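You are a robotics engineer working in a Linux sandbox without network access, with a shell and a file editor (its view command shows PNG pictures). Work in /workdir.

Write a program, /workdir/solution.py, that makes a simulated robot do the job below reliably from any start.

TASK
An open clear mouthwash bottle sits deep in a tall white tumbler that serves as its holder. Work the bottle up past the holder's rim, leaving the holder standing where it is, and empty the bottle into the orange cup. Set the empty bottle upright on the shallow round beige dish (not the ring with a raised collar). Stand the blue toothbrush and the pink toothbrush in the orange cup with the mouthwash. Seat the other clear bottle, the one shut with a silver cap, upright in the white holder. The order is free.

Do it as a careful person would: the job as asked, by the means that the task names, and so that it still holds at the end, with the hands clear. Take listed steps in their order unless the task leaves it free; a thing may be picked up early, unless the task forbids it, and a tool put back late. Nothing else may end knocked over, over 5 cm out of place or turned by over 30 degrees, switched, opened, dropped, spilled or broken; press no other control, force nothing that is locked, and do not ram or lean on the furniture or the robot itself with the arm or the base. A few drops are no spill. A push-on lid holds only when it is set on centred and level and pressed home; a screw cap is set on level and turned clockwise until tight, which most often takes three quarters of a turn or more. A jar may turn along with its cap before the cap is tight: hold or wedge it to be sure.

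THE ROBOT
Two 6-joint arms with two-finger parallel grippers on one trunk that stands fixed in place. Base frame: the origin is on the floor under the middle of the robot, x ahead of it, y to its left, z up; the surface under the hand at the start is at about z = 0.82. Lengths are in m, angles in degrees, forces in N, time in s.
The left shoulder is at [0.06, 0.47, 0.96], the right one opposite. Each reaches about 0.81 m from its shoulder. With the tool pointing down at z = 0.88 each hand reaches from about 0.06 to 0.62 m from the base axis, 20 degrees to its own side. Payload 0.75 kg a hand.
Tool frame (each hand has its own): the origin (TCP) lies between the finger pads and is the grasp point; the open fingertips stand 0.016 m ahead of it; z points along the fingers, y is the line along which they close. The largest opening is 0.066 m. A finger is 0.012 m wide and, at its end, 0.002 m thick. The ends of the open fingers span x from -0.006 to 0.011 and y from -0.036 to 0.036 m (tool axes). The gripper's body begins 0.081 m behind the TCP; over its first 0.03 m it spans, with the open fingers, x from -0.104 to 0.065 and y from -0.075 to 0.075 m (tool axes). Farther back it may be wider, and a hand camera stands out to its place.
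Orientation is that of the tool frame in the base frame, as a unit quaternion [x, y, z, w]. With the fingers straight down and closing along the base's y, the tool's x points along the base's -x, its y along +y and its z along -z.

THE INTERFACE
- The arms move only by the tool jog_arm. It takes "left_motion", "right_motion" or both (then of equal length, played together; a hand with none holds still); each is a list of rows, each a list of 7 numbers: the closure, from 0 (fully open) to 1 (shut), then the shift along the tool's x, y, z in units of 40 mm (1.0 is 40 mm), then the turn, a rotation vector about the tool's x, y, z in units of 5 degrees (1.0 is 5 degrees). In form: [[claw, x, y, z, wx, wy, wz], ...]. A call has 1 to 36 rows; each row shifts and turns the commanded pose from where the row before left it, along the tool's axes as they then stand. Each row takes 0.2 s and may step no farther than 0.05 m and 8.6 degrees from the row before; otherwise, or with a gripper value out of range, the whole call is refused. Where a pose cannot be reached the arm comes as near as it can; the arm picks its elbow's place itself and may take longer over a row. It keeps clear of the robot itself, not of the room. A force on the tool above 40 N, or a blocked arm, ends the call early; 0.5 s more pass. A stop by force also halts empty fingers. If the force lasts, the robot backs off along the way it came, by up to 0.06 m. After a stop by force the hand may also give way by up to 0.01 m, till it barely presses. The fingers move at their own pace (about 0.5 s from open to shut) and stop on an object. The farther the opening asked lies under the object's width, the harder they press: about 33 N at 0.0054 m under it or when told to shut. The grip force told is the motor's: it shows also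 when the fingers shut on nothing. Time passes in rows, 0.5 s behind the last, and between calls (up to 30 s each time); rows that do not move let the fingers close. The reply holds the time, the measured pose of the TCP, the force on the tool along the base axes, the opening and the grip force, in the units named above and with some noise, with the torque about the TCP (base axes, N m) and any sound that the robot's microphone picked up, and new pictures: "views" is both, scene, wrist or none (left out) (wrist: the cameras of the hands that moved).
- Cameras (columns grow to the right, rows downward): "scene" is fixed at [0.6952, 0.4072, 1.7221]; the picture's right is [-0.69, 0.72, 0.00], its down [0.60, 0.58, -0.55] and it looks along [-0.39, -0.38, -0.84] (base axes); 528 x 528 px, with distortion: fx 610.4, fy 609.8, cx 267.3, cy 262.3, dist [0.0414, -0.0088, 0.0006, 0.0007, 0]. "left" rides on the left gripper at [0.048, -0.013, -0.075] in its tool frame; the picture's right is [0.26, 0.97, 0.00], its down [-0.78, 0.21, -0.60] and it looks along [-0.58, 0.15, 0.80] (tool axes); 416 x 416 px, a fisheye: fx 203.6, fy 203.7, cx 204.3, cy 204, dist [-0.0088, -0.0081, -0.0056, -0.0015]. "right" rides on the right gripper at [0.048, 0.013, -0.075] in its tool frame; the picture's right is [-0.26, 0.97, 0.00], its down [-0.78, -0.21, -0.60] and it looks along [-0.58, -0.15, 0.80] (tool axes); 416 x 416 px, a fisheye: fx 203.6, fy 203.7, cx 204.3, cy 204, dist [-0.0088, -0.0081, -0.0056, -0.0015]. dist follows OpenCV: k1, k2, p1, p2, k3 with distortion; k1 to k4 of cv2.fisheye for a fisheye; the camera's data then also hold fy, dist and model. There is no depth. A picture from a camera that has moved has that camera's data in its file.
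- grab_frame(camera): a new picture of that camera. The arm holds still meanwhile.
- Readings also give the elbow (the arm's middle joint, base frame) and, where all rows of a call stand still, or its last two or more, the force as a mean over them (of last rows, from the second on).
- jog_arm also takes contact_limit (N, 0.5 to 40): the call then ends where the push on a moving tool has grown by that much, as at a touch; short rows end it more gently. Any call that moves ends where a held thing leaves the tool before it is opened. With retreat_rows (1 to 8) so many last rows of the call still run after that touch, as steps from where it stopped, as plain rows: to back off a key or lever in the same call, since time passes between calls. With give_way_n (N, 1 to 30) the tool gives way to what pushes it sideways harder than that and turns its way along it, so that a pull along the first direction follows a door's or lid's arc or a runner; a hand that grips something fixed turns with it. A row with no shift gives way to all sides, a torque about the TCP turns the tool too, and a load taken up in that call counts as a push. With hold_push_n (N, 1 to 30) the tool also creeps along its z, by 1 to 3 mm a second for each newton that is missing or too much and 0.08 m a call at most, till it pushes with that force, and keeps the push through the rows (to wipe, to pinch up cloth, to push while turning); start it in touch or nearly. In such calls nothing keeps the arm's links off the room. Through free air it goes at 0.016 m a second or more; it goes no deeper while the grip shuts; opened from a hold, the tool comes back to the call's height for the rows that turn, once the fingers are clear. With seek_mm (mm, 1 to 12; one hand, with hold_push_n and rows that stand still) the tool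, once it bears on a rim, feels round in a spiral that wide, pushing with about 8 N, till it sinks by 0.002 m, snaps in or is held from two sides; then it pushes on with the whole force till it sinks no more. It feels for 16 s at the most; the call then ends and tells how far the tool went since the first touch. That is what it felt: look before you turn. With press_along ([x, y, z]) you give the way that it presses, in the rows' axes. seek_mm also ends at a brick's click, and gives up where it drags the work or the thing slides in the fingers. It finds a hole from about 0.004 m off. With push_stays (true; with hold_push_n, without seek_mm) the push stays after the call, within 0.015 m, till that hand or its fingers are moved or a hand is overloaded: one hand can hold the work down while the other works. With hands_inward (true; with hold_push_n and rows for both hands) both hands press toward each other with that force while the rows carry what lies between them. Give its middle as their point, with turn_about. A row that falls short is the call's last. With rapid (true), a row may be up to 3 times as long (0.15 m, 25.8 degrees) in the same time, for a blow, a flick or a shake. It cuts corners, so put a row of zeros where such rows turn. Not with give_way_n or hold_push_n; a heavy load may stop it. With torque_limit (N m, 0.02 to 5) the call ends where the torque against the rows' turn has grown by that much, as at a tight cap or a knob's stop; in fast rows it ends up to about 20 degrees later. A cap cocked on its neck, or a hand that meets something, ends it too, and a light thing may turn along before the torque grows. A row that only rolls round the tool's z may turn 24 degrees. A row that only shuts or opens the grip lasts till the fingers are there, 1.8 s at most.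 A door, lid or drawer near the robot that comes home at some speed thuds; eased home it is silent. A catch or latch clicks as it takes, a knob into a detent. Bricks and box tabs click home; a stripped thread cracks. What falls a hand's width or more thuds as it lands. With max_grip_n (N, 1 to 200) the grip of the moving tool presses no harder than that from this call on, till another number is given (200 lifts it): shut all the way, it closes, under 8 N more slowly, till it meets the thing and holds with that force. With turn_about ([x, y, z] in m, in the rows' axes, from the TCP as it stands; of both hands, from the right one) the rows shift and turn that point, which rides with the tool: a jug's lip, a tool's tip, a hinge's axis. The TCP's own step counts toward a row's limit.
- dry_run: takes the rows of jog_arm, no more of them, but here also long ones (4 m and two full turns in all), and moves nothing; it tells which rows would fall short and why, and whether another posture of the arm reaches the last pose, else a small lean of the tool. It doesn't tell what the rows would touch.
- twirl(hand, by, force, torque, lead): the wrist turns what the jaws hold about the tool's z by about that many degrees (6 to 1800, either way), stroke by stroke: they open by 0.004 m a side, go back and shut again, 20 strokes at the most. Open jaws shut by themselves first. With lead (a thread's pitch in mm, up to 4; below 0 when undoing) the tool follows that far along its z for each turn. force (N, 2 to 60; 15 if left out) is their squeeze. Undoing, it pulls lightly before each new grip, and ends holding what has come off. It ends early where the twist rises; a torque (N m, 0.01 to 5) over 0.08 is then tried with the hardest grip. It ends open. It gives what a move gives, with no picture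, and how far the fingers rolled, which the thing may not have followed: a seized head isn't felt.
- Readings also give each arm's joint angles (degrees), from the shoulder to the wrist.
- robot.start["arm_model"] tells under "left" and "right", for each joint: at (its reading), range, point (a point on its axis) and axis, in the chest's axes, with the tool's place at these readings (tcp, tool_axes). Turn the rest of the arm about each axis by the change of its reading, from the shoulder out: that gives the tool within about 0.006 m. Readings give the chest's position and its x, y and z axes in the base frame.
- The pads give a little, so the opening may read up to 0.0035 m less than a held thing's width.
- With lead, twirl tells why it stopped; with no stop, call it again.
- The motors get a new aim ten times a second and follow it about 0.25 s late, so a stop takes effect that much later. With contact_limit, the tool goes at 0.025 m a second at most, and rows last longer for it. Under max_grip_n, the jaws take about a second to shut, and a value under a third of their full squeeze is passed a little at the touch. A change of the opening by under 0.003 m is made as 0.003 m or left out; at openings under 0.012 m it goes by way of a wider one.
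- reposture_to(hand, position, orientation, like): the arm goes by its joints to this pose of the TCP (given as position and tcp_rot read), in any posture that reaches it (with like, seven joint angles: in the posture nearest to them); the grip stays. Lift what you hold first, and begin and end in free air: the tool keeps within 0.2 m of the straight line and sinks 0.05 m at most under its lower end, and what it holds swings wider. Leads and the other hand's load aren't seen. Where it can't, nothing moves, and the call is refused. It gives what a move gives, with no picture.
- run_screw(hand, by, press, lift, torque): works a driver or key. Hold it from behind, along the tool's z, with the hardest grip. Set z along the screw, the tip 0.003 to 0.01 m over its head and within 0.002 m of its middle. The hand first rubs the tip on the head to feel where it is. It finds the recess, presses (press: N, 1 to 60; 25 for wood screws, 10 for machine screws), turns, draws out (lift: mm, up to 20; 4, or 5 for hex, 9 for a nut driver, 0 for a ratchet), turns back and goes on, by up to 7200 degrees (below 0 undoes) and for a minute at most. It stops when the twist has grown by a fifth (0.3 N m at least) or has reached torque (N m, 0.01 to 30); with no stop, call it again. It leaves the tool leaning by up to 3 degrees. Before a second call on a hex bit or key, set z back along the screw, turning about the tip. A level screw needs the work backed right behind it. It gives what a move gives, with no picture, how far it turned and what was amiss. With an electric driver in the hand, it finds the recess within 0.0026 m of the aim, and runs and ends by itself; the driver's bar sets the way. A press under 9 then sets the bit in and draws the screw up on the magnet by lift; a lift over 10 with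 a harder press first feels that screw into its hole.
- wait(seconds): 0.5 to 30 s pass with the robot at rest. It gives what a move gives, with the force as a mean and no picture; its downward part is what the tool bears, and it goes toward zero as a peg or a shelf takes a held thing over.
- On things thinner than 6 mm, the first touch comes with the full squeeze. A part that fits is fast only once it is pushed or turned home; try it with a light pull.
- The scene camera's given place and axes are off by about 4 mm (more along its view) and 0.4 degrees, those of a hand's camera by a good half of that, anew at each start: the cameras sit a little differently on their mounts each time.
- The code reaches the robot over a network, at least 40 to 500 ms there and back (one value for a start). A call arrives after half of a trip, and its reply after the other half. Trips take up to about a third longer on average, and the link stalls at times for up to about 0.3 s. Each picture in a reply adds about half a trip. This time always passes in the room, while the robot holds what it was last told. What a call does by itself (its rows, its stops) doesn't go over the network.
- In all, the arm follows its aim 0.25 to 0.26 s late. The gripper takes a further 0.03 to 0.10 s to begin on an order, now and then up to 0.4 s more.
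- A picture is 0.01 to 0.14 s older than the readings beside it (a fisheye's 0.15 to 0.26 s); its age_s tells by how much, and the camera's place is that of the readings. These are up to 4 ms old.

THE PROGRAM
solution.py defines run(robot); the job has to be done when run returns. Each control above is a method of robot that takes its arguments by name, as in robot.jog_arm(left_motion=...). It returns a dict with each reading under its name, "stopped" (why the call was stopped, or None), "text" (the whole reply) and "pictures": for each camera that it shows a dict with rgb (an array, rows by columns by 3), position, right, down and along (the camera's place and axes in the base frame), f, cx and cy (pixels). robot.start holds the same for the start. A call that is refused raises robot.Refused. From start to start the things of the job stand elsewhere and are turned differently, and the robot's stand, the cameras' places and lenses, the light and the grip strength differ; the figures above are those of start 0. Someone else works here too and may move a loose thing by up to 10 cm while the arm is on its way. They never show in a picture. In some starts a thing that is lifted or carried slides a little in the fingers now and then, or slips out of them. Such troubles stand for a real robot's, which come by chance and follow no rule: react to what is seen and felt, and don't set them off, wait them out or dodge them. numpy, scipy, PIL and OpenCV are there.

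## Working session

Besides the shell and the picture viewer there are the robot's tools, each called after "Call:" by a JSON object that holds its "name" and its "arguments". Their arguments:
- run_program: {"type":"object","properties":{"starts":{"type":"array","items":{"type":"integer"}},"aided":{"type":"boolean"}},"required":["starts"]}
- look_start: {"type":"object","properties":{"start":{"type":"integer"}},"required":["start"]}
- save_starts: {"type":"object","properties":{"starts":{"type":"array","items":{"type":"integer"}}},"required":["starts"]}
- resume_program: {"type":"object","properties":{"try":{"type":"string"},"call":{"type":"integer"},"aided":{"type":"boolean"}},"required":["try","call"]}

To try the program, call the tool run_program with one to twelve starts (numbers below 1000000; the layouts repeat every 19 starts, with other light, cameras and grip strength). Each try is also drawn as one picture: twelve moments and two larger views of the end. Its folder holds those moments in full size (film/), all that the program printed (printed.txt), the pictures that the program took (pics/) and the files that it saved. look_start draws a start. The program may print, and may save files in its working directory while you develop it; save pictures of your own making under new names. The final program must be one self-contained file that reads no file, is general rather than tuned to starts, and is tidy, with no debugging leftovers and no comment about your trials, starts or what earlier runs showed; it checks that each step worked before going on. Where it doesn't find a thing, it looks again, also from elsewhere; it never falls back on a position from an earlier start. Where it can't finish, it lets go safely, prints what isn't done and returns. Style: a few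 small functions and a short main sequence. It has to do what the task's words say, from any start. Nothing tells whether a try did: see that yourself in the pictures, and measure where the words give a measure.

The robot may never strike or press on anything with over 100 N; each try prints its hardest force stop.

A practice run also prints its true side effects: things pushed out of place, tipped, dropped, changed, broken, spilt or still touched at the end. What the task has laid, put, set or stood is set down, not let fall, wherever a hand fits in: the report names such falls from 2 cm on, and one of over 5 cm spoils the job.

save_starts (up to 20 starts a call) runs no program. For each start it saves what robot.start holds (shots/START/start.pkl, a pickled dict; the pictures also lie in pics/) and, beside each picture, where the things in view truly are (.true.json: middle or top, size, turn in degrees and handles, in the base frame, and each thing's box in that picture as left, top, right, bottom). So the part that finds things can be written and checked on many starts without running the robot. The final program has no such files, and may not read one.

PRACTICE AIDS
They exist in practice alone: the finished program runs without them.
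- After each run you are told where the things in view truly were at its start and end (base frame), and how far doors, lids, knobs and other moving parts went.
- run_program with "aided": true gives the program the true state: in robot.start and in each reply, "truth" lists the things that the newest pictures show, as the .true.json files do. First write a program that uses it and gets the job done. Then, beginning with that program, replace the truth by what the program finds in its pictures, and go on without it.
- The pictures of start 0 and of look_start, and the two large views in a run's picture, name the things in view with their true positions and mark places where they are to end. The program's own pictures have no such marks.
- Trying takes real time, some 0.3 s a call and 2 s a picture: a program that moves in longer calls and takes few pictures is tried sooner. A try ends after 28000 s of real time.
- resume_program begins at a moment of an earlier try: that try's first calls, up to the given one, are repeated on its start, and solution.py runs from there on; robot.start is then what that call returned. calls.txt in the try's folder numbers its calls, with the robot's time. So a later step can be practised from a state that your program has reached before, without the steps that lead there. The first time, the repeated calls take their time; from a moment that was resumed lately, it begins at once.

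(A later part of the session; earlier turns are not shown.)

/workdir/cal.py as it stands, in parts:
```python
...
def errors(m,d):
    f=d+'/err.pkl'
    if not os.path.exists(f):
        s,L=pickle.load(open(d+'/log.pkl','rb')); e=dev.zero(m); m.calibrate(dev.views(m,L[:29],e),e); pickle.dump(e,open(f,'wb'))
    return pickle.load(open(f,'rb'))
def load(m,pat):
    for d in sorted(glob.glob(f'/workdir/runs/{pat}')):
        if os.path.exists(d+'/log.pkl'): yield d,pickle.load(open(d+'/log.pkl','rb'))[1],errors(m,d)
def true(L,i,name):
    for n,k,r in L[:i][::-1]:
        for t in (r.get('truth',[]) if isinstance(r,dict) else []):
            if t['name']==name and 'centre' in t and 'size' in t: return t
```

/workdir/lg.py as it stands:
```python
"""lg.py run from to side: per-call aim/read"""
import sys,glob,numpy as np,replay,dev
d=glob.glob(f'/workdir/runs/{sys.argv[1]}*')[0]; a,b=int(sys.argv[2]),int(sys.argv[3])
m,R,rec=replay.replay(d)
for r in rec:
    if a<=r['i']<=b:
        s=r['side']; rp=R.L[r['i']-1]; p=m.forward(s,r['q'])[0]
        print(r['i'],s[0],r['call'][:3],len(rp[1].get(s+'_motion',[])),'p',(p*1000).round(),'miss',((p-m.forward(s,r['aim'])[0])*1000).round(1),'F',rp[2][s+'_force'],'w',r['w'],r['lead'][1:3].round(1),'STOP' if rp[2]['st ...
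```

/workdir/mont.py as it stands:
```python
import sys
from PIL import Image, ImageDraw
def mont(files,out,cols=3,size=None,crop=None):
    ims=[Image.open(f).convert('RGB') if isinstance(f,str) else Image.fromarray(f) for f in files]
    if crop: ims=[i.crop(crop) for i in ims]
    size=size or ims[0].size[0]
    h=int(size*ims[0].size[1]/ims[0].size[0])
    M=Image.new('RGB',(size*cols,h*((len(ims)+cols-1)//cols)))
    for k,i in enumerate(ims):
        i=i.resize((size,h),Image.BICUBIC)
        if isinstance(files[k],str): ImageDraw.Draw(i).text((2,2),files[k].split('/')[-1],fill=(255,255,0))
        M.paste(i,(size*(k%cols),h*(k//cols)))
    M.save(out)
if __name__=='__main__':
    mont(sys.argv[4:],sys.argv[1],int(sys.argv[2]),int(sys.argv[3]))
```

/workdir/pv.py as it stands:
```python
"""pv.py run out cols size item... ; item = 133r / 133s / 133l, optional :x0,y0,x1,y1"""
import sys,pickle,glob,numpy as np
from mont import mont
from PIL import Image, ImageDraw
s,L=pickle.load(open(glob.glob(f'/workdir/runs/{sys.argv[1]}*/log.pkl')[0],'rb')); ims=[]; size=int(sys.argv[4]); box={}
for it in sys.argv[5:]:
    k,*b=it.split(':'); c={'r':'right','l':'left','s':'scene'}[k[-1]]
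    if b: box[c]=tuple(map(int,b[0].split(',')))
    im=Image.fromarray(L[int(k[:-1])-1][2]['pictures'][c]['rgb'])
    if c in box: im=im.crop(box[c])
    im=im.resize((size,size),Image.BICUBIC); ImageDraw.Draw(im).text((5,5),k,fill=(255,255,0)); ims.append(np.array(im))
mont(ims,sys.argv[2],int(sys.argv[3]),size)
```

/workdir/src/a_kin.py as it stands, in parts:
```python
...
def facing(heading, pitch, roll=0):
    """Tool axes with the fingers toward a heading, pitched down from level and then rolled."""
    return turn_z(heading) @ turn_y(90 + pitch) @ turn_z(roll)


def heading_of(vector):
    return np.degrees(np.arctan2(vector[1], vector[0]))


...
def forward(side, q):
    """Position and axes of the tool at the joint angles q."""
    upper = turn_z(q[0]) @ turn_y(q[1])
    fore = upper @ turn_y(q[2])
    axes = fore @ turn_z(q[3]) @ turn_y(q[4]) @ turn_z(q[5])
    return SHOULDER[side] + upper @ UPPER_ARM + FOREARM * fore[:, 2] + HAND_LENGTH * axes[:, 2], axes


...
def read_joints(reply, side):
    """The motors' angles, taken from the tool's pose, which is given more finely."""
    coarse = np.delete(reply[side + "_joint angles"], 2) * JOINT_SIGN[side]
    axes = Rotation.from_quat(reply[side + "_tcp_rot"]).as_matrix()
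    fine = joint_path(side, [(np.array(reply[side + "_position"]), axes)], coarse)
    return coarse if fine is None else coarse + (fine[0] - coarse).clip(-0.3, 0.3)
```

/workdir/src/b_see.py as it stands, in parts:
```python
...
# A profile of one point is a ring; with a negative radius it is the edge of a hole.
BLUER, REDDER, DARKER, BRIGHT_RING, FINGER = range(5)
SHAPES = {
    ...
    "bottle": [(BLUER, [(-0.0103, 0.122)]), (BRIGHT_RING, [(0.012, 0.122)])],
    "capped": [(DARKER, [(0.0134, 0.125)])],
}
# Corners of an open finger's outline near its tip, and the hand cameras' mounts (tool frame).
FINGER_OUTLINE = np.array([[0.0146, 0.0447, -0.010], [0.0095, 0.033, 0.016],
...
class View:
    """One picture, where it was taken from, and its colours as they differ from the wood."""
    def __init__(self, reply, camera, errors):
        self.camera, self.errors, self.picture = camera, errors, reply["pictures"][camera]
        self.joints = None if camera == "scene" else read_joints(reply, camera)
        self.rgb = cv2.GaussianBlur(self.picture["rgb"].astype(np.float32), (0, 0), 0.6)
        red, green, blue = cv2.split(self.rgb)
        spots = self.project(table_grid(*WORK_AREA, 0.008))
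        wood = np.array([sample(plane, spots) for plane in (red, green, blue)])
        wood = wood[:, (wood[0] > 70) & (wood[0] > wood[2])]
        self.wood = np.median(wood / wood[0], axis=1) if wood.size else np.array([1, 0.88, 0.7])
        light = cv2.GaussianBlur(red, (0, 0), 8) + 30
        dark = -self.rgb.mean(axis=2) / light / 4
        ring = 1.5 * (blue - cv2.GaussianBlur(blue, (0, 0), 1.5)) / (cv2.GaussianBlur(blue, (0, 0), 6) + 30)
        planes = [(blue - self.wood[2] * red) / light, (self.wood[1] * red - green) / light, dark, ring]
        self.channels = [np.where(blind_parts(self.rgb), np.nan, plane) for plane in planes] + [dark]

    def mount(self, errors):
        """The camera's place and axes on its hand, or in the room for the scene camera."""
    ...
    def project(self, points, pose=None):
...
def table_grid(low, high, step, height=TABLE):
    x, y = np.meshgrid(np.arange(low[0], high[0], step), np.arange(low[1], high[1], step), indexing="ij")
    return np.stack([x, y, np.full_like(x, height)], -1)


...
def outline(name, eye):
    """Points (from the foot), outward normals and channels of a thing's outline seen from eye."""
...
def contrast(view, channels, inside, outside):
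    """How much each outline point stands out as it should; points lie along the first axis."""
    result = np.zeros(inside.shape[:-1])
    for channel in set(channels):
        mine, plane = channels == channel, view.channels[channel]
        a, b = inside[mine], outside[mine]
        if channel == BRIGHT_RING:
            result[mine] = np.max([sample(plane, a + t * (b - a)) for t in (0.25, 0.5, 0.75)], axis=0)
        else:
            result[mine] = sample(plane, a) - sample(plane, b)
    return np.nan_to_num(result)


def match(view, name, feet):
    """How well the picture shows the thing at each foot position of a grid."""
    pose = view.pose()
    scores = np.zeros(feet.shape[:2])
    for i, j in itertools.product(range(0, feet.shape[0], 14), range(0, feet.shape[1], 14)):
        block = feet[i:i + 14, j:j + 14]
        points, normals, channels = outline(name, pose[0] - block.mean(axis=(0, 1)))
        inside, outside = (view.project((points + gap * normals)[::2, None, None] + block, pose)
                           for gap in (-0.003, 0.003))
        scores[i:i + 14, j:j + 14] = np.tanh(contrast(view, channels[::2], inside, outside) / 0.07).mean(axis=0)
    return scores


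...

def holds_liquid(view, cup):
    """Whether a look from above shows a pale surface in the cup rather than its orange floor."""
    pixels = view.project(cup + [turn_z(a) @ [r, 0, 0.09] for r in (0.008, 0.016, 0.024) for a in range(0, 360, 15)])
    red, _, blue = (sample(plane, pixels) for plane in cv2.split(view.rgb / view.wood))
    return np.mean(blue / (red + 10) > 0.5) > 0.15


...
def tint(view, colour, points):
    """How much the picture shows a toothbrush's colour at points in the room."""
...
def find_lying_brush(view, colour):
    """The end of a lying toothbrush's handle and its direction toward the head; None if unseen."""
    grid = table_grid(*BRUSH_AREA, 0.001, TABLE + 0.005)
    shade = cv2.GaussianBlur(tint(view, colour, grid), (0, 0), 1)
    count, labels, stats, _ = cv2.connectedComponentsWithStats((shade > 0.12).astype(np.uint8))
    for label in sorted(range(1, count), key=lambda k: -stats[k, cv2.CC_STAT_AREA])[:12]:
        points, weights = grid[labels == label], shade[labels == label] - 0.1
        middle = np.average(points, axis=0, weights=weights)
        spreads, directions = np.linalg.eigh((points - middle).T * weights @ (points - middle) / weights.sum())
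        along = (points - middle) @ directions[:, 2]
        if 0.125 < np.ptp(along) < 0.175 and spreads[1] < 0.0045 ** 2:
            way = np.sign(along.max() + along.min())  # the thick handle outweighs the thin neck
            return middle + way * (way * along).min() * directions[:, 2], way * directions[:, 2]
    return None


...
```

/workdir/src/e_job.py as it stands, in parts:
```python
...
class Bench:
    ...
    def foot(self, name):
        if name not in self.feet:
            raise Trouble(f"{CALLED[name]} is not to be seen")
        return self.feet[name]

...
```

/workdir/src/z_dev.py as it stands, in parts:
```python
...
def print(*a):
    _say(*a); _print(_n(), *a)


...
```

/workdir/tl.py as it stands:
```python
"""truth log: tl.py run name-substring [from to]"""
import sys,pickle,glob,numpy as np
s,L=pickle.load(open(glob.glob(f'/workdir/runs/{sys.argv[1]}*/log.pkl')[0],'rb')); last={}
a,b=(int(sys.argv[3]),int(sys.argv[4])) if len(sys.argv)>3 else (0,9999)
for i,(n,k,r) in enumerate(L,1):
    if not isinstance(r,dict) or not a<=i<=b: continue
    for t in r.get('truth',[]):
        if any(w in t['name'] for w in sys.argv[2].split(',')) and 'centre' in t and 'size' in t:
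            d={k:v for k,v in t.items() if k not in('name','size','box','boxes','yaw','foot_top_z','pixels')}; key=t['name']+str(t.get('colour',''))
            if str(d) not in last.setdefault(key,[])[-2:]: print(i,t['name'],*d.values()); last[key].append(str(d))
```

```bash
cd /workdir; python tl.py 014_start45 "bleed cup,mouthwash" 84 122 | cut -c1-70; sed -n 20,34p runs/014_start45/notes.txt; python lg.py 014_start45 90 106 | cut -c1-110
```

```text
84 mouthwash bottle [0.43, -0.106, 0.893] 0
84 bleed cup [0.381, 0.119, 0.865] 0
90 mouthwash bottle [0.432, -0.107, 1.009] 1
91 mouthwash bottle [0.382, 0.119, 1.001] 2
92 mouthwash bottle [0.381, 0.119, 1.001] 2
93 mouthwash bottle [0.306, 0.206, 0.92] 57
93 bleed cup [0.35, 0.14, 0.856] 85
94 mouthwash bottle [0.312, 0.225, 0.934] 75
95 mouthwash bottle [0.325, 0.232, 0.948] 89
96 mouthwash bottle [0.342, 0.234, 0.971] 103
96 bleed cup [0.346, 0.137, 0.856] 85
97 mouthwash bottle [0.343, 0.233, 0.978] 103
97 bleed cup [0.329, 0.122, 0.856] 85
98 mouthwash bottle [0.369, 0.222, 1.003] 119
98 bleed cup [0.328, 0.121, 0.856] 85
99 mouthwash bottle [0.409, 0.192, 1.026] 137
100 mouthwash bottle [0.409, 0.192, 1.028] 137
101 mouthwash bottle [0.317, 0.227, 0.944] 79
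102 mouthwash bottle [0.372, 0.128, 0.995] 2
102 bleed cup [0.332, 0.107, 0.856] 85
104 mouthwash bottle [0.256, -0.12, 1.052] 50
105 mouthwash bottle [0.256, -0.121, 1.052] 50
107 mouthwash bottle [0.426, -0.103, 1.008] 1
108 mouthwash bottle [0.429, -0.103, 0.893] 0
109 mouthwash bottle [0.429, -0.103, 0.893] 1
110 mouthwash bottle [0.429, -0.102, 0.892] 1
111 mouthwash bottle [0.429, -0.102, 0.893] 1
112 mouthwash bottle [0.43, -0.102, 0.893] 1
114 mouthwash bottle [0.431, -0.101, 0.893] 1
115 mouthwash bottle [0.433, -0.103, 0.893] 0
116 mouthwash bottle [0.432, -0.103, 0.893] 0
66 r holder [ 0.  -0.2  0.3] s0.70
69 r holder [-0.1  0.3  0.6] s0.71
79 touch_down 0.0266 [0.7 1.7 0.3]
80 release 0.0656 [1.7 1.8 6.6]
82 r capped [ 2.7  2.6 -0.1] s0.92
85 r bottle [-0.1 -0.  -0.5] s1.00
89 grip 0.0456 [ 0.4  1.5 -0.8]
92 l cup [ 0.9 -4.8 -0.8] s0.90
102 refused reposture_to it found no way there; nothing moved
105 r dish [ 0.3  1.  -0. ] s0.57
105 refused reposture_to it found no way there; nothing moved
114 touch_down 0.0448 [ 4.1  2.9 42.1]
115 release 0.0658 [-0.  -0.  -1.6]
118 r bottle [ 5.9  1.8 -0.3] s0.89
121 l cup [-17.6  14.5   0.1] s0.14
90 r jog 14 p [ 433. -107. 1060.] miss [ 1.4 -1.  -1.7] F [0.9, 0.5, -11.4] w 0.045 [-1. -1.] 
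91 r jog 16 p [ 383.  119. 1054.] miss [ 0.9 -0.6 -1.1] F [-3.3, -17.7, -0.4] w 0.045 [ 1. -1.] 
92 l jog 1 p [ 381.  448. 1078.] miss [-1.2 -1.7 -2. ] F [-2.1, -1.6, 0.3] w 0.066 [1. 1.] 
93 r jog 16 p [336. 175. 951.] miss [-0.9  1.3 -2.2] F [-4.1, -22.3, 0.7] w 0.045 [ 1. -1.] 
94 r jog 10 p [341. 184. 951.] miss [-0.8  1.3 -2.3] F [-6.0, -24.6, 0.3] w 0.045 [ 1. -1.] 
95 r jog 8 p [350. 187. 954.] miss [-0.   0.1 -1.1] F [-6.0, -25.5, 0.3] w 0.045 [ 1. -1.] 
96 r jog 8 p [360. 187. 963.] miss [-1.6  1.1 -4.2] F [2.4, 12.5, -5.3] w 0.0449 [-0.7 -1. ] 
97 r jog 2 p [361. 186. 970.] miss [0.  0.3 3.1] F [7.4, 30.4, -4.1] w 0.0448 [-1.  1.] 
98 r jog 10 p [377. 178. 981.] miss [-0.   0.   1.4] F [7.5, 30.2, -4.1] w 0.0447 [-1.  1.] 
99 r jog 14 p [399. 160. 991.] miss [ 0.5  0.2 -0.3] F [3.5, 16.6, -5.2] w 0.0447 [-1.  1.] 
101 r jog 20 p [345. 185. 957.] miss [-30.5  59.6 -89.6] F [7.3, 28.9, -4.7] w 0.0447 [-1.  1.] 
102 r jog 20 p [ 376.  126. 1048.] miss [0.1 0.2 1.4] F [5.9, 21.4, -4.5] w 0.0447 [-1.  1.] 
104 r jog 24 p [ 276.  -86. 1086.] miss [-0.6  0.8 -3.6] F [5.5, 11.6, 0.0] w 0.0447 [-1.  1.] 
105 r jog 1 p [ 276.  -87. 1086.] miss [-0.9 -0.8 -3.9] F [7.1, 13.0, 3.9] w 0.0447 [-1.  1.] 
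```

```bash
cd /workdir && cat > slides.py <<'E'
"""where the held thing sits in the tool frame, by call"""
import pickle,glob,numpy as np,dev,cal,sys
m=dev.lib()
for d in sorted(glob.glob(f'runs/{sys.argv[1]}')):
    s,L=pickle.load(open(d+'/log.pkl','rb'))
    try: e=cal.errors(m,d)
    except Exception: continue
    out=[]; ref={}
    for i,(n,k,r) in enumerate(L,1):
        if not isinstance(r,dict): continue
        for side in ('right','left'):
            if r[side+'_grip_force']<15: ref.pop(side,None); continue
            p,R=m.forward(side,m.read_joints(r,side)+e[side][6:])
            c=[(np.linalg.norm(t['centre']-p),t['name'][:5],R.T@(t['centre']-p)) for t in r.get('truth',[]) if 'size' in t and 'centre' in t and t['name'] in (('mouthwash bottle','face toner bottle') if side=='right' else ('toothbrush',))]
            if not c: continue
            dd,nm,loc=min(c,key=lambda x:x[0])
            if dd>.13: continue
            if side in ref and ref[side][0]==nm:
                if np.linalg.norm(loc-ref[side][1])>.009: out.append(f'{i}:{nm}{((loc-ref[side][1])*1000).round()}'); ref[side]=nm,loc
            else: ref[side]=nm,loc
    print(d[5:],*out)
E
python slides.py '01[14]_start*'; for s in 41 42 43; do grep -B2 "not in the f" runs/014_start$s/notes.txt | tr '\n' ';'; echo; done; for s in 36 42; do python tl.py 014_start$s mouthwash 103 122 | cut -c1-60| tr '\n' ';' | sed 's/mouthwash bottle //g'; grep "^1[01]" runs/014_start$s/notes.txt | head -5| tr '\n' ';'; echo; done
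```

```text
157 touch_down 0.033 [-0.2  1.2  3.4];159 grip 0.0 [-2.2  1.6 -0.4];159 Trouble: the pink toothbrush is not in the fingers.;
153 touch_down 0.0329 [-1.1 -0.   1. ];155 grip 0.0 [-1.6  1.5 -1.1];155 Trouble: the pink toothbrush is not in the fingers.;
134 touch_down 0.033 [-0.6 -1.2  1.9];136 grip 0.0 [-1.4  1.  -0.2];136 Trouble: the blue toothbrush is not in the fingers.;
103 [0.237, -0.235, 1.076] 43;104 [0.237, -0.236, 1.076] 43;105 [0.392, -0.243, 1.044] 10;106 [0.392, -0.245, 0.911] 10;107 [0.393, -0.245, 0.896] 10;108 [0.393, -0.244, 0.895] 10;110 [0.394, -0.244, 0.895] 10;111 [0.393, -0.23, 0.893] 2;112 [0.393, -0.232, 0.893] 0;101 refused reposture_to it found no way there; nothing moved;104 r dish [ 0.5  0.1 -0.2] s0.69;110 touch_down 0.0454 [ 2.6 -0.6 12.6];111 release 0.066 [ 1.2 -0.8  0.2];114 r bottle [ 0.5 19.   0.1] s0.97;
103 [0.243, -0.229, 1.072] 45;105 [0.404, -0.231, 1.04] 9;106 [0.404, -0.231, 0.908] 9;107 [0.404, -0.231, 0.895] 9;109 [0.406, -0.231, 0.895] 9;110 [0.405, -0.219, 0.893] 0;111 [0.404, -0.22, 0.893] 0;101 refused reposture_to it found no way there; nothing moved;104 r dish [1.4 0.9 0. ] s0.61;109 touch_down 0.0454 [ 2.4  0.3 16.8];110 release 0.0659 [ 1.5 -0.1  0.7];113 r bottle [ 1.3 16.  -0.7] s1.00;Traceback (most recent call last):
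  File "/workdir/slides.py", line 12, in <module>
    if r[side+'_grip_force']<15: ref.pop(side,None); continue
       ~^^^^^^^^^^^^^^^^^^^^
KeyError: 'right_grip_force'
```

```bash
cd /workdir && sed -i "s/if r\[side+'_grip_force'\]<15/if side+'_grip_force' not in r: continue\n            if r[side+'_grip_force']<15/" slides.py && python slides.py '01[14]_start*'
```

```text
011_start28 101:mouth[ 4.  8. -3.] 171:mouth[3. 8. 3.] 243:mouth[-0. 11. -1.] 306:tooth[ 6. -7.  5.]
011_start29 236:tooth[  2. -12.   2.] 260:tooth[  5. -10.   4.]
011_start30 101:mouth[10.  9.  8.] 239:mouth[-1.  8.  4.] 305:tooth[7. 7. 3.] 329:tooth[5. 9. 2.]
011_start31
011_start32
011_start34 99:mouth[-3. -9.  1.] 102:mouth[ 2.  9. -1.] 171:mouth[-3. -9.  1.] 184:mouth[1. 8. 5.] 241:mouth[-1. -9. -0.] 249:mouth[-1.  7.  6.] 313:tooth[ 1. 15.  3.] 337:tooth[-2. 17.  2.]
011_start35
014_start29 152:tooth[  3. -12.   1.] 177:tooth[ 6. -9.  2.]
014_start36 94:mouth[7. 7. 0.] 99:mouth[-8.  5.  1.] 101:mouth[ -1. -14.   4.] 105:mouth[10.  2.  4.] 133:tooth[  1. -10.   0.] 156:tooth[  3. -10.   1.]
014_start37 98:mouth[-6.  7.  1.]
014_start38 141:tooth[-1. -9. -1.]
014_start39
014_start40 97:mouth[-6.  8.  1.] 102:mouth[ 9. -6. -1.] 140:tooth[ 10. -16.   0.] 164:tooth[ 12. -15.  -0.]
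014_start41 139:tooth[-5.  8.  3.]
014_start42 101:mouth[ 9. -1.  3.]
014_start43
014_start45 90:mouth[42.  1.  9.]
014_start46
```

```bash
cd /workdir && cat > t26.py <<'E'
import pickle,glob,numpy as np,dev,cal,sys
m=dev.lib()
for d in sorted(glob.glob(f'runs/{sys.argv[1]}')):
    s,L=pickle.load(open(d+'/log.pkl','rb'))
    try: e=cal.errors(m,d)
    except Exception: continue
    out=[]
    for i,(n,k,r) in enumerate(L[:135],1):
        if not isinstance(r,dict) or r.get('right_grip_force',0)<15 or r['right_width']<.04: continue
        p,R=m.forward('right',m.read_joints(r,'right')+e['right'][6:])
        for t in r.get('truth',[]):
            if t['name']=='mouthwash bottle' and 'size' in t:
                tl=[v for kk,v in t.items() if 'tilt' in kk or 'lean' in kk][0]
                ex=np.degrees(np.arccos((R@m.BOTTLE_AXIS)[2].clip(-1,1)))
                x=f'{ex:.0f}:{tl-ex:+.0f}'
                if not out or out[-1]!=x: out.append(x)
    print(d[-2:],L[88][2].get('right_grip_force'),*out[:16])
E
python t26.py '014_start*'
```

```text
29 0.0 0:-0 59:-1 77:-2 91:-2 104:-2 105:-2 121:-3 138:-3 139:-4 80:-1 4:+0 50:-3 51:-4 1:+5 0:+5 1:+4
36 26.3 0:-0 59:-1 76:-2 91:-3 105:-3 120:-4 138:-5 80:-3 4:+3 50:-7 1:+9 0:+10 1:+9
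37 23.0 0:-0 1:-1 0:-0 59:-1 77:+0 91:-0 104:-0 105:+0 121:-1 139:-1 80:+0 4:-0 50:-0 1:+0 0:+1 1:+0
38 0.0 0:-0 1:-1 0:-0 58:-0 76:-0 91:+0 105:+0 121:+0 139:-1 80:-0 4:-0 50:-0 0:-0 0:+1 1:+0 0:-0
39 0.0 0:-0 1:+0 0:-0 58:-0 77:+0 91:-1 104:-0 120:-0 138:-0 80:-0 4:+0 51:-1 0:+3 1:+2 0:+4 1:+3
40 31.6 0:-0 1:+0 0:+1 59:-1 77:-1 91:-1 105:-1 120:-0 121:-1 138:-0 80:-1 4:-1 50:+1 1:-0 0:-0 0:+1
41 32.5 0:-0 1:+0 0:-0 58:-0 77:+0 90:-0 91:+0 105:+0 121:+0 139:-1 81:+0 5:-1 50:-0 1:+0 0:-0 0:+1
42 28.6 0:-0 59:-2 77:-2 91:-2 104:-2 105:-2 120:-2 139:-4 80:-2 4:+2 50:-5 1:+8 0:+9 1:+8
43 27.1 0:-0 58:+1 76:+1 91:+0 105:+0 120:-0 121:+0 138:-0 139:-1 80:+0 4:+0 50:+1 51:+0 0:+1 1:+1
45 29.3 0:-0 0:+1 0:+2 58:-1 76:-1 90:-1 104:-1 120:-1 138:-1 80:-1 4:-2 51:-1 0:+1 2:-2 2:-1 3:-2
46 0.0 0:-0 0:+1 59:+1 77:+1 91:+1 105:+1 120:+1 138:+1 80:+1 4:+1 50:+1 51:+0 1:+1 1:+0
```

```bash
cd /workdir && python - <<'E'
import pickle,numpy as np
from mont import mont
ims=[]
for cam,items in (('right',((45,105),(36,104),(40,105))),('left',((45,92),(36,92),(40,93)))):
  for n,c in items:
    s,L=pickle.load(open(f'runs/014_start{n}/log.pkl','rb'))
    i=min((i for i,(nn,k,r) in enumerate(L,1) if isinstance(r,dict) and cam in r['pictures']),key=lambda i:abs(i-c))
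    ims.append(L[i-1][2]['pictures'][cam]['rgb']); print(n,i)
mont(ims,'v/a.png',3,416)
E
```

```text
45 105
36 104
40 105
45 92
36 92
40 92
```

View /workdir/v/a.png

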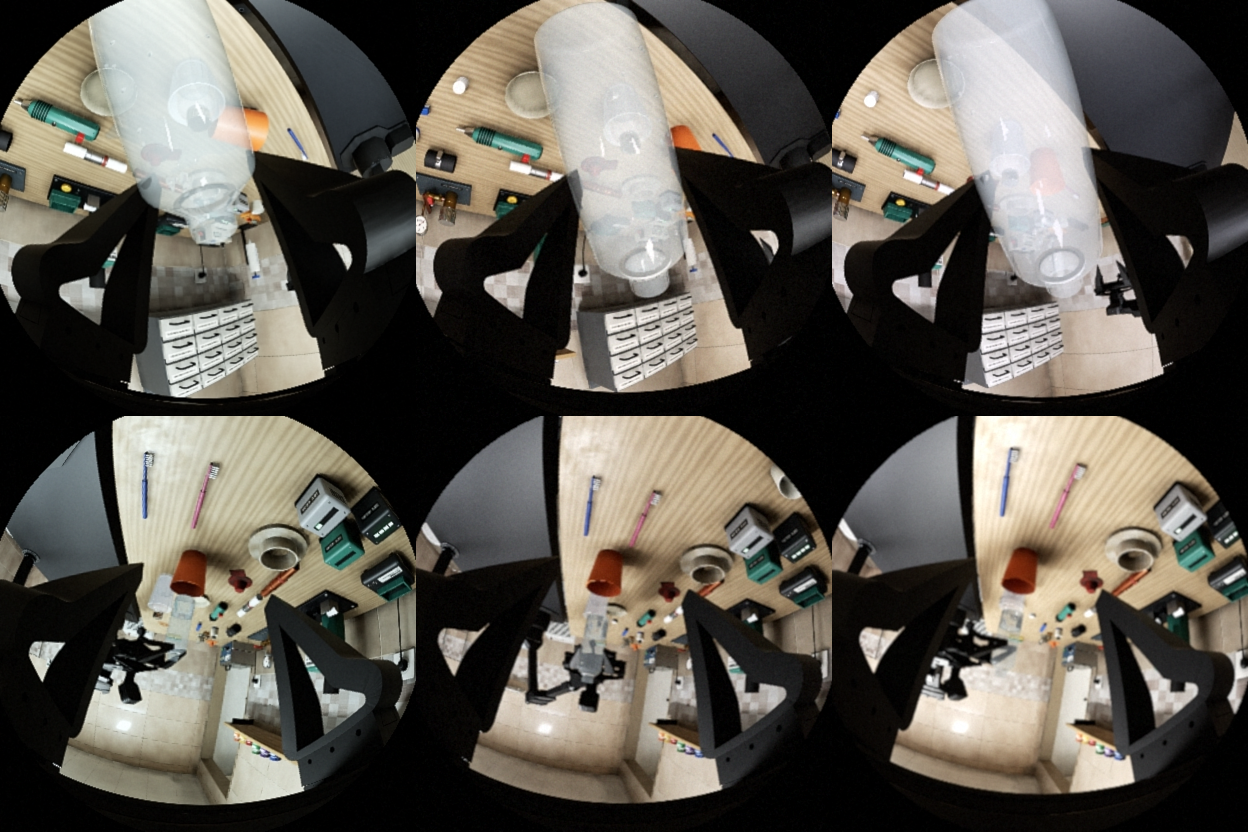

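```bash
cd /workdir && grep -h "touch_down 0.03[23]" -A1 runs/01[14]_start*/notes.txt | grep -v "^--" | paste - - | awk '{$1="";$2="";$3="";print}' | sed 's/[0-9]* grip//' | tr -s ' ' | tr '\n' ';' | cut -c1-2600; echo; python lg.py 014_start43 127 137 | cut -c1-100; python tl.py 014_start43 toothbrush 127 140 | grep -v tumbler; python pv.py 014_start37 v/a.png 2 416 125l 157l
```

```text
 [-1.7 0.4 1.2] 0.0083 [-3. 1.2 -0.8]; [-0.7 0.3 0.5] 0.0083 [-1.5 1.1 -0.4]; [-1.3 0.3 2.6] 0.0082 [-1.6 1.1 -0.9]; [-1. -1.1 2.2] 0.0082 [-2.3 0.8 -0.4]; [-1.5 -0.1 1.2] 0.008 [-1.6 1.3 -0.2]; [-0.9 -2.1 1.2] 0.008 [-0.7 -0.5 0.3]; [-1.2 0.4 1.2] 0.0081 [-3.4 0.8 -0.3]; [-0.2 -0.7 0.6] 0.0081 [-0.8 0.3 -0.8]; [-0.5 -0.6 1.5] 0.008 [-1.8 0.9 -0.8]; [-1.3 -0.3 1.6] 0.008 [-1.5 -0.1 -0.4]; [-0.3 -0.5 1.5] 0.008 [-0.8 0.5 0.8]; [-1.1 -0.6 1.4] 0.008 [-1.2 0.5 0.9]; [-0.1 -0.3 1.6] 0.008 [-2.3 0.3 -1.1]; [-0.3 -1.1 2.1] 0.008 [-0.8 0.5 -0.7]; [-2.1 2.1 1.8] 0.0082 [-1.6 1.1 -0.1]; [-0.9 -1.3 1.8] 0.0082 [-1. -0. -0.3]; [-1.3 -0.7 3. ] 0.0082 [-1.4 0.8 -0.8]; [-1.8 -0.4 3.5] 0.0082 [-2.7 0.9 -1. ]; [ 0.2 -0.9 2.3] 0.0083 [-1.3 0.2 0.4]; [-1.4 0. 3.1] 0.0083 [-1.3 0.2 -0. ]; [-1.1 -0.3 4.2] 0.0083 [-2.1 0.3 -0.1]; [-0.1 0.4 2.4] 0.008 [-1.9 -0. -0.7]; [-1.2 -1.9 3.7] 0.008 [-3.2 -0.2 -0.7]; [-1.2 1. 1.7] 0.0083 [-1.2 0.7 -0.1]; [-1.1 -0.7 2.1] 0.0083 [-1.9 0.2 0.3]; [ 1.1 -0.5 2.7] 0.0081 [-0. 0. 0.1]; [-0.2 1.2 3.4] 0.0 [-2.2 1.6 -0.4]; [-1.4 -1.9 3.9] 0.0081 [-0.4 -1.7 1.3]; [-1.1 0.5 1.4] 0.0081 [-2.6 2. -0.5]; [-1.1 -0. 1. ] 0.0 [-1.6 1.5 -1.1]; [-1.8 -1.4 1.3] 0.0081 [-1.4 -0.8 -0.7]; [-0.6 -1.2 1.9] 0.0 [-1.4 1. -0.2]; [-0.6 -1.2 1.9] 0.0082 [-0.5 -0.3 0.4]; [-1.3 -1.4 2. ] 0.0082 [-1.2 -0.6 0.1]; [-0.1 0.2 1.5] 0.0082 [-1.5 0.3 -0.4]; [-1.3 -0.4 2.3] 0.0082 [-3. 0.1 0.4];

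127 l jog 6 p [259. 267. 860.] miss [-1.1 -0.6 -0.6] F [2.3, 0.8, 8.4] w 0.033 [1. 1.] 
128 l jog 3 p [259. 267. 844.] miss [-0.8 -0.4 -0.6] F [2.3, 0.5, 7.6] w 0.033 [1. 1.] 
129 l jog 1 p [259. 266. 842.] miss [-0.9 -0.7 -0.8] F [2.8, -0.4, 7.0] w 0.033 [1. 1.] 
130 l jog 1 p [259. 267. 841.] miss [-0.9 -0.6 -0.2] F [3.5, 0.1, 7.9] w 0.033 [1. 1.] 
131 l jog 1 p [258. 266. 839.] miss [-1.1 -0.8 -0.2] F [1.4, -0.4, 11.7] w 0.0328 [1. 1.] 
132 l jog 1 p [259. 266. 839.] miss [-0.9 -0.7  1.7] F [-0.6, 2.4, 15.9] w 0.0323 [1. 1.] 
133 l jog 1 p [259. 266. 839.] miss [-0.3 -0.8  3.4] F [-1.0, 8.9, 25.4] w 0.032 [1. 1.] 
134 l jog 1 p [259. 266. 839.] miss [-0.4 -0.4  0.5] F [3.8, -3.3, -5.3] w 0.033 [-1.   0.4] 
135 l jog 1 p [257. 268. 839.] miss [-1.8  1.6 -0.8] F [-1.2, -1.6, -10.3] w 0.033 [-1.  -0.2] 
136 l jog 2 p [258. 267. 839.] miss [-1.4  1.  -0.2] F [2.3, -2.0, -7.6] w 0.0 [-1.  -0.2] 
137 l jog 2 p [258. 267. 840.] miss [-0.9  0.5  0.3] F [4.1, -2.5, -7.5] w 0.0659 [-1.  -0.2] 
127 toothbrush [0.331, 0.247, 0.825] 90
127 toothbrush [0.365, 0.257, 0.825] 90
```

View /workdir/v/a.png

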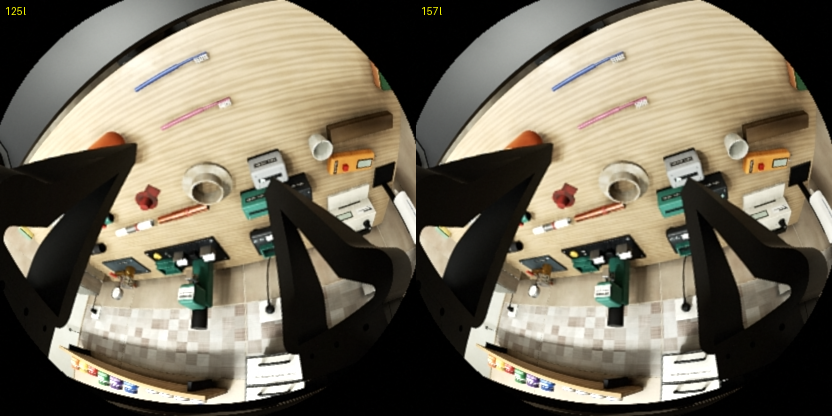

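```bash
cd /workdir && cat > t27.py <<'E'
import pickle,glob,numpy as np,dev,cal,sys,cv2
from mont import mont
m=dev.lib(); ims=[]
for d in ['runs/014_start37','runs/014_start41','runs/011_start35']:
    s,L=pickle.load(open(d+'/log.pkl','rb')); e=cal.errors(m,d)
    v=m.View(L[6][2],'left',e)
    for colour in ('blue','pink'):
        g=m.table_grid(np.array([.22,.1]),np.array([.42,.42]),.001,.825)
        sh=cv2.GaussianBlur(m.tint(v,colour,g),(0,0),1)
        im=np.dstack([(sh>.12)*255,(sh>.05)*160,np.clip(sh*300,0,255)]).astype(np.uint8); ims.append(im)
        f=m.find_lying_brush(v,colour); print(d[-2:],colour,v.wood,f)
cv2.imwrite('v/a.png',np.vstack([np.hstack(ims[i:i+2]) for i in (0,2,4)])[...,::-1])
E
python t27.py
```

```text
37 blue [1.   0.94 0.8 ] None
37 pink [1.   0.94 0.8 ] (array([0.36, 0.13, 0.82]), array([ 0.,  1., -0.]))
41 blue [1.   0.92 0.77] (array([0.26, 0.13, 0.82]), array([0.01, 1.  , 0.  ]))
41 pink [1.   0.92 0.77] (array([0.36, 0.13, 0.82]), array([ 0.01,  1.  , -0.  ]))
35 blue [1.   0.9  0.71] (array([0.26, 0.23, 0.83]), array([-0.01,  1.  , -0.  ]))
35 pink [1.   0.9  0.71] (array([0.36, 0.23, 0.82]), array([-0.,  1., -0.]))
```

View /workdir/v/a.png

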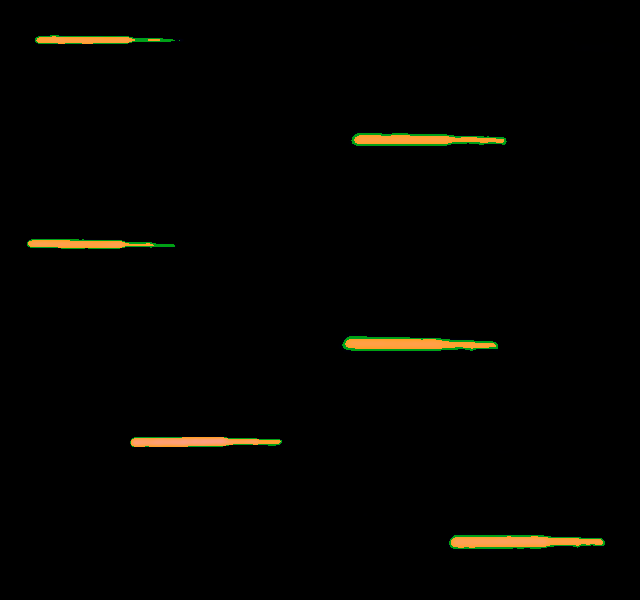

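```bash
cd /workdir && python - <<'E'
def sub(f,a,b,n=1):
    s=open(f).read(); assert s.count(a)>=1,(f,a); open(f,'w').write(s.replace(a,b))
sub('src/b_see.py','''        along = (points - middle) @ directions[:, 2]
        if 0.125 < np.ptp(along) < 0.175 and spreads[1] < 0.0045 ** 2:
            way = np.sign(along.max() + along.min())  # the thick handle outweighs the thin neck
            return middle + way * (way * along).min() * directions[:, 2], way * directions[:, 2]
''','''        if 0.085 < np.ptp(points @ directions[:, 2]) < 0.175 and spreads[1] < 0.0045 ** 2:
            # The thick handle outweighs the thin neck, so only the neck reaches far from the middle.
            way = max(directions[:, 2], -directions[:, 2],
                      key=lambda w: tint(view, colour, middle + np.outer(np.linspace(0.065, 0.08, 8), w)).mean())
            return middle + ((points - middle) @ way).min() * way, way
''')
E
cat > t27.py <<'E'
import pickle,glob,numpy as np,dev,cal,sys,cv2
m=dev.lib()
for d,L,e in cal.load(m,'01[14]_start[234][!3]'):
    out=[]
    for i in (5,7,9):
      v=m.View(L[i-1][2],'scene' if i==5 else 'left',e)
      for colour in ('blue','pink'):
        f=m.find_lying_brush(v,colour); out.append('-' if f is None else f'{f[0][0]*1000:.0f},{f[0][1]*1000:.0f},{m.heading_of(f[1]):.0f}')
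    print(d[-2:],*out)
E
python t27.py; python - <<'E'
import pickle,numpy as np,glob,cv2
from mont import mont
ims=[]
for d in sorted(glob.glob('runs/014_start*')):
    c=[int(l.split()[0]) for l in open(d+'/notes.txt') if 'r dish' in l]
    if len(c)<3: continue
    s,L=pickle.load(open(d+'/log.pkl','rb')); ims.append(L[c[2]-1][2]['pictures']['right']['rgb'][160:320,140:300])
mont(ims[:10],'v/a.png',5,260)
E
```

```text
28 263,186,90 363,185,90 257,185,91 357,185,91 - -
29 257,132,90 357,131,90 254,133,90 354,132,90 257,135,90 357,135,90
30 263,134,90 365,135,90 262,132,90 361,131,90 264,233,-90 364,133,90
31 - 362,230,90 261,231,90 360,231,90 - -
32 310,181,90 410,180,90 309,181,90 409,180,90 - -
34 262,186,90 - 266,181,89 365,179,89 - -
35 261,233,90 362,233,90 262,231,90 362,231,90 - -
29 258,131,90 357,131,90 255,132,90 355,131,90 257,134,90 357,134,90
36 254,135,90 354,135,90 255,134,90 355,133,90 255,135,90 355,134,90
37 262,139,91 361,137,91 260,136,90 359,134,90 263,233,-90 362,136,90
38 306,182,90 406,181,90 305,181,90 406,180,90 - -
39 259,232,90 359,234,90 259,231,90 359,230,90 - -
40 - - 255,189,90 354,187,90 - -
41 262,127,90 361,126,90 263,128,89 363,125,89 265,220,-91 364,127,89
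42 259,184,90 358,182,90 258,183,90 357,182,90 - -
45 262,229,90 362,288,90 262,231,90 361,230,90 - -
46 260,230,90 361,231,90 260,230,90 360,230,90 - -
```

View /workdir/v/a.png

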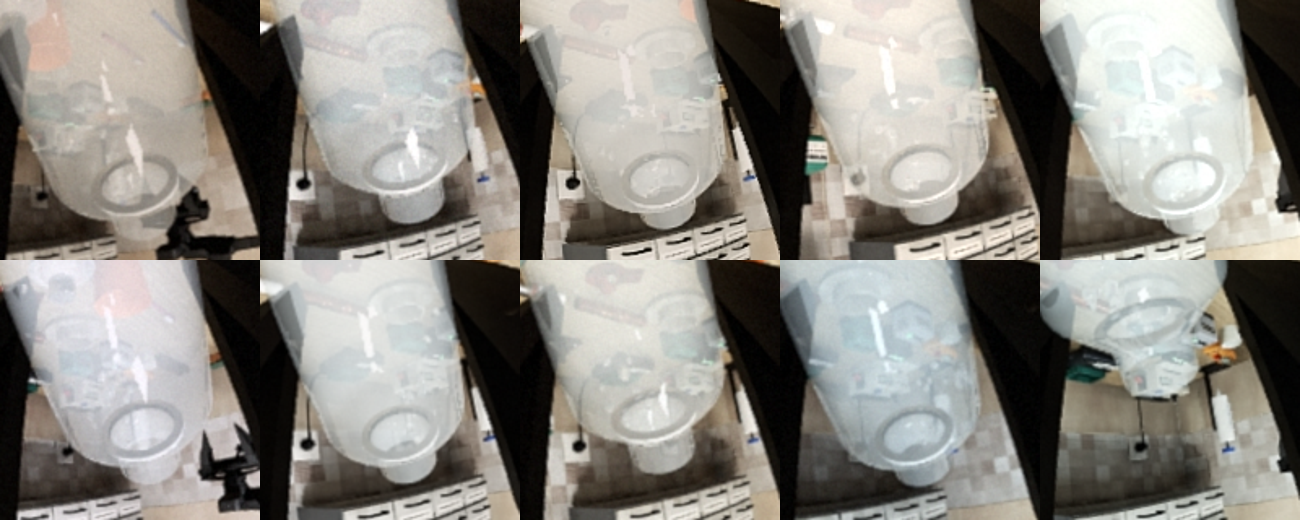

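```bash
cd /workdir && python - <<'E'
def sub(f,a,b,n=1):
    s=open(f).read(); assert s.count(a)>=1,(f,a); open(f,'w').write(s.replace(a,b))
f='src/b_see.py'
sub(f,'''            way = max(directions[:, 2], -directions[:, 2],
                      key=lambda w: tint(view, colour, middle + np.outer(np.linspace(0.065, 0.08, 8), w)).mean())
            return middle + ((points - middle) @ way).min() * way, way
''','''            beyond = np.outer(np.linspace(0.065, 0.08, 8), directions[:, 2])
            neck = np.mean(tint(view, colour, middle + beyond) - tint(view, colour, middle - beyond))
            if abs(neck) > 0.08:
                way = np.sign(neck) * directions[:, 2]
                return middle + ((points - middle) @ way).min() * way, way
''')
sub(f,'BLUER, REDDER, DARKER, BRIGHT_RING, FINGER = range(5)','BLUER, REDDER, DARKER, BRIGHT_RING, GREY_RING, FINGER = range(6)')
sub(f,'''    "capped": [(DARKER, [(0.0134, 0.125)])],
''','''    "capped": [(DARKER, [(0.0134, 0.125)])],
    "held": [(BLUER, [(0.024, 0.0), (0.024, 0.11)]), (GREY_RING, [(0.012, 0.122)])],
''')
sub(f,'''        planes = [(blue - self.wood[2] * red) / light, (self.wood[1] * red - green) / light, dark, ring]
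''','''        band = 4 * (cv2.GaussianBlur(blue, (0, 0), 4) - cv2.GaussianBlur(blue, (0, 0), 1.5)) / light
        planes = [(blue - self.wood[2] * red) / light, (self.wood[1] * red - green) / light, dark, ring, band]
''')
sub(f,'if channel == BRIGHT_RING:','if channel in (BRIGHT_RING, GREY_RING):')
sub(f,'''def match(view, name, feet):
    """How well the picture shows the thing at each foot position of a grid."""
    pose = view.pose()
''','''def match(view, name, feet, pose=None):
    """How well the picture shows the thing at each foot position of a grid."""
    pose = pose or view.pose()
''')
sub(f,'''def holds_liquid(''','''def find_hold(view):
    """How the open bottle sits in a side grip: the hand's pitch that stands it upright, and its foot."""
    eye, axes = view.mount(view.errors[view.camera])
    ahead, below = np.meshgrid(np.arange(-0.01, 0.011, 0.002), np.arange(0.04, 0.13, 0.002))
    feet, options = np.stack([ahead, 0 * ahead, -below], -1), []
    for pitch in range(-10, 33, 2):
        tool = facing(0, pitch)
        scores = match(view, "held", feet, (tool @ eye, tool @ axes))
        options.append((scores.max(), pitch, tool.T @ feet.reshape(-1, 3)[scores.argmax()]))
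    return max(options)


def holds_liquid(''')
E
cat > t28.py <<'E'
import pickle,glob,numpy as np,dev,cal,sys,cv2,time
m=dev.lib()
for d in sorted(glob.glob('runs/01[14]_start*')):
    c=[int(l.split()[0]) for l in open(d+'/notes.txt') if 'r dish' in l]
    if len(c)<3: continue
    s,L=pickle.load(open(d+'/log.pkl','rb')); e=cal.errors(m,d); r=L[c[2]-1][2]; v=m.View(r,'right',e)
    t0=time.time(); sc,pitch,foot=m.find_hold(v); t=cal.true(L,c[2],'mouthwash bottle')
    p,R=m.forward('right',v.joints+e['right'][6:]); tl=[x for k,x in t.items() if 'tilt' in k or 'lean' in k][0]
    tp=np.degrees(np.arcsin(-R[2,2]))-tl
    tf=m.facing(0,tp)@R.T@(t['centre']-p)-.069*m.UP
    print(d[5:],f'{sc:.2f} pitch {pitch} true {tp:.0f}',(m.facing(0,pitch)@foot*1000).round(),(tf*1000).round(),f'{time.time()-t0:.1f}s')
    if d.endswith('46'):
        print('no bottle',[round(m.find_hold(m.View(L[i][2],'right',e))[0],2) for i in (15,17,19,21,31,33)])
E
python t28.py
```

```text
011_start28 0.71 pitch 20 true 13 [ -6.   0. -78.] [-10.   4. -80.] 0.3s
011_start30 0.71 pitch 12 true 14 [  4.   0. -82.] [ -1.   7. -89.] 0.3s
011_start31 0.76 pitch 14 true 10 [  4.   0. -76.] [ -1.   1. -78.] 0.2s
011_start32 0.67 pitch 12 true 10 [  4.   0. -74.] [  1.   0. -76.] 0.2s
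011_start34 0.82 pitch 14 true 10 [  4.   0. -74.] [  1.   3. -75.] 0.2s
011_start35 0.72 pitch 16 true 10 [ -2.   0. -80.] [ -1.   4. -75.] 0.2s
014_start29 0.64 pitch 8 true 14 [  4.   0. -70.] [ -1.  -3. -79.] 0.3s
014_start36 0.73 pitch 12 true 17 [ 10.   0. -74.] [  6.  -6. -80.] 0.2s
014_start37 0.72 pitch 14 true 10 [  4.   0. -74.] [ -3.   1. -79.] 0.2s
014_start38 0.83 pitch 12 true 10 [  4.   0. -72.] [  3.  -1. -71.] 0.2s
014_start39 0.79 pitch 12 true 11 [  2.   0. -72.] [ -1.  -2. -74.] 0.2s
014_start40 0.64 pitch 10 true 9 [  4.   0. -76.] [ -1.  -2. -80.] 0.2s
014_start41 0.80 pitch 14 true 10 [  2.   0. -76.] [  1.   1. -73.] 0.2s
014_start42 0.67 pitch 14 true 15 [  4.   0. -86.] [  2.  -2. -87.] 0.2s
014_start43 0.82 pitch 8 true 10 [  2.   0. -72.] [  1.  -2. -75.] 0.2s
014_start45 0.64 pitch 14 true 11 [   0.    0. -104.] [   1.    1. -121.] 0.2s
014_start46 0.73 pitch 8 true 10 [ -0.   0. -74.] [ -0.   2. -76.] 0.3s
no bottle [np.float64(0.31), np.float64(0.4), np.float64(0.32), np.float64(0.33), np.float64(0.5), np.float64(0.57)]
```

```bash
cd /workdir && cat > t29.py <<'E'
import pickle,glob,numpy as np,dev,cal,sys,cv2,time
from mont import mont
m=dev.lib(); ims=[]
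for d in ['011_start28','014_start36','014_start45']:
    d='runs/'+d
    c=[int(l.split()[0]) for l in open(d+'/notes.txt') if 'r dish' in l]
    s,L=pickle.load(open(d+'/log.pkl','rb')); e=cal.errors(m,d); r=L[c[2]-1][2]; v=m.View(r,'right',e)
    sc,pitch,foot=m.find_hold(v); tool=m.facing(0,pitch); eye,axes=v.mount(e['right']); pose=(tool@eye,tool@axes); f=tool@foot
    im=v.picture['rgb'].copy()
    for u in v.project(m.outline('held',pose[0]-f)[0]+f,pose): cv2.circle(im,tuple(np.round(u).astype(int)),1,(255,0,0),-1)
    ims.append(im[:330,60:340])
cv2.imwrite('v/a.png',cv2.resize(np.hstack(ims),None,fx=1.5,fy=1.5)[...,::-1])
E
python t29.py
```

```text
(no output)
```

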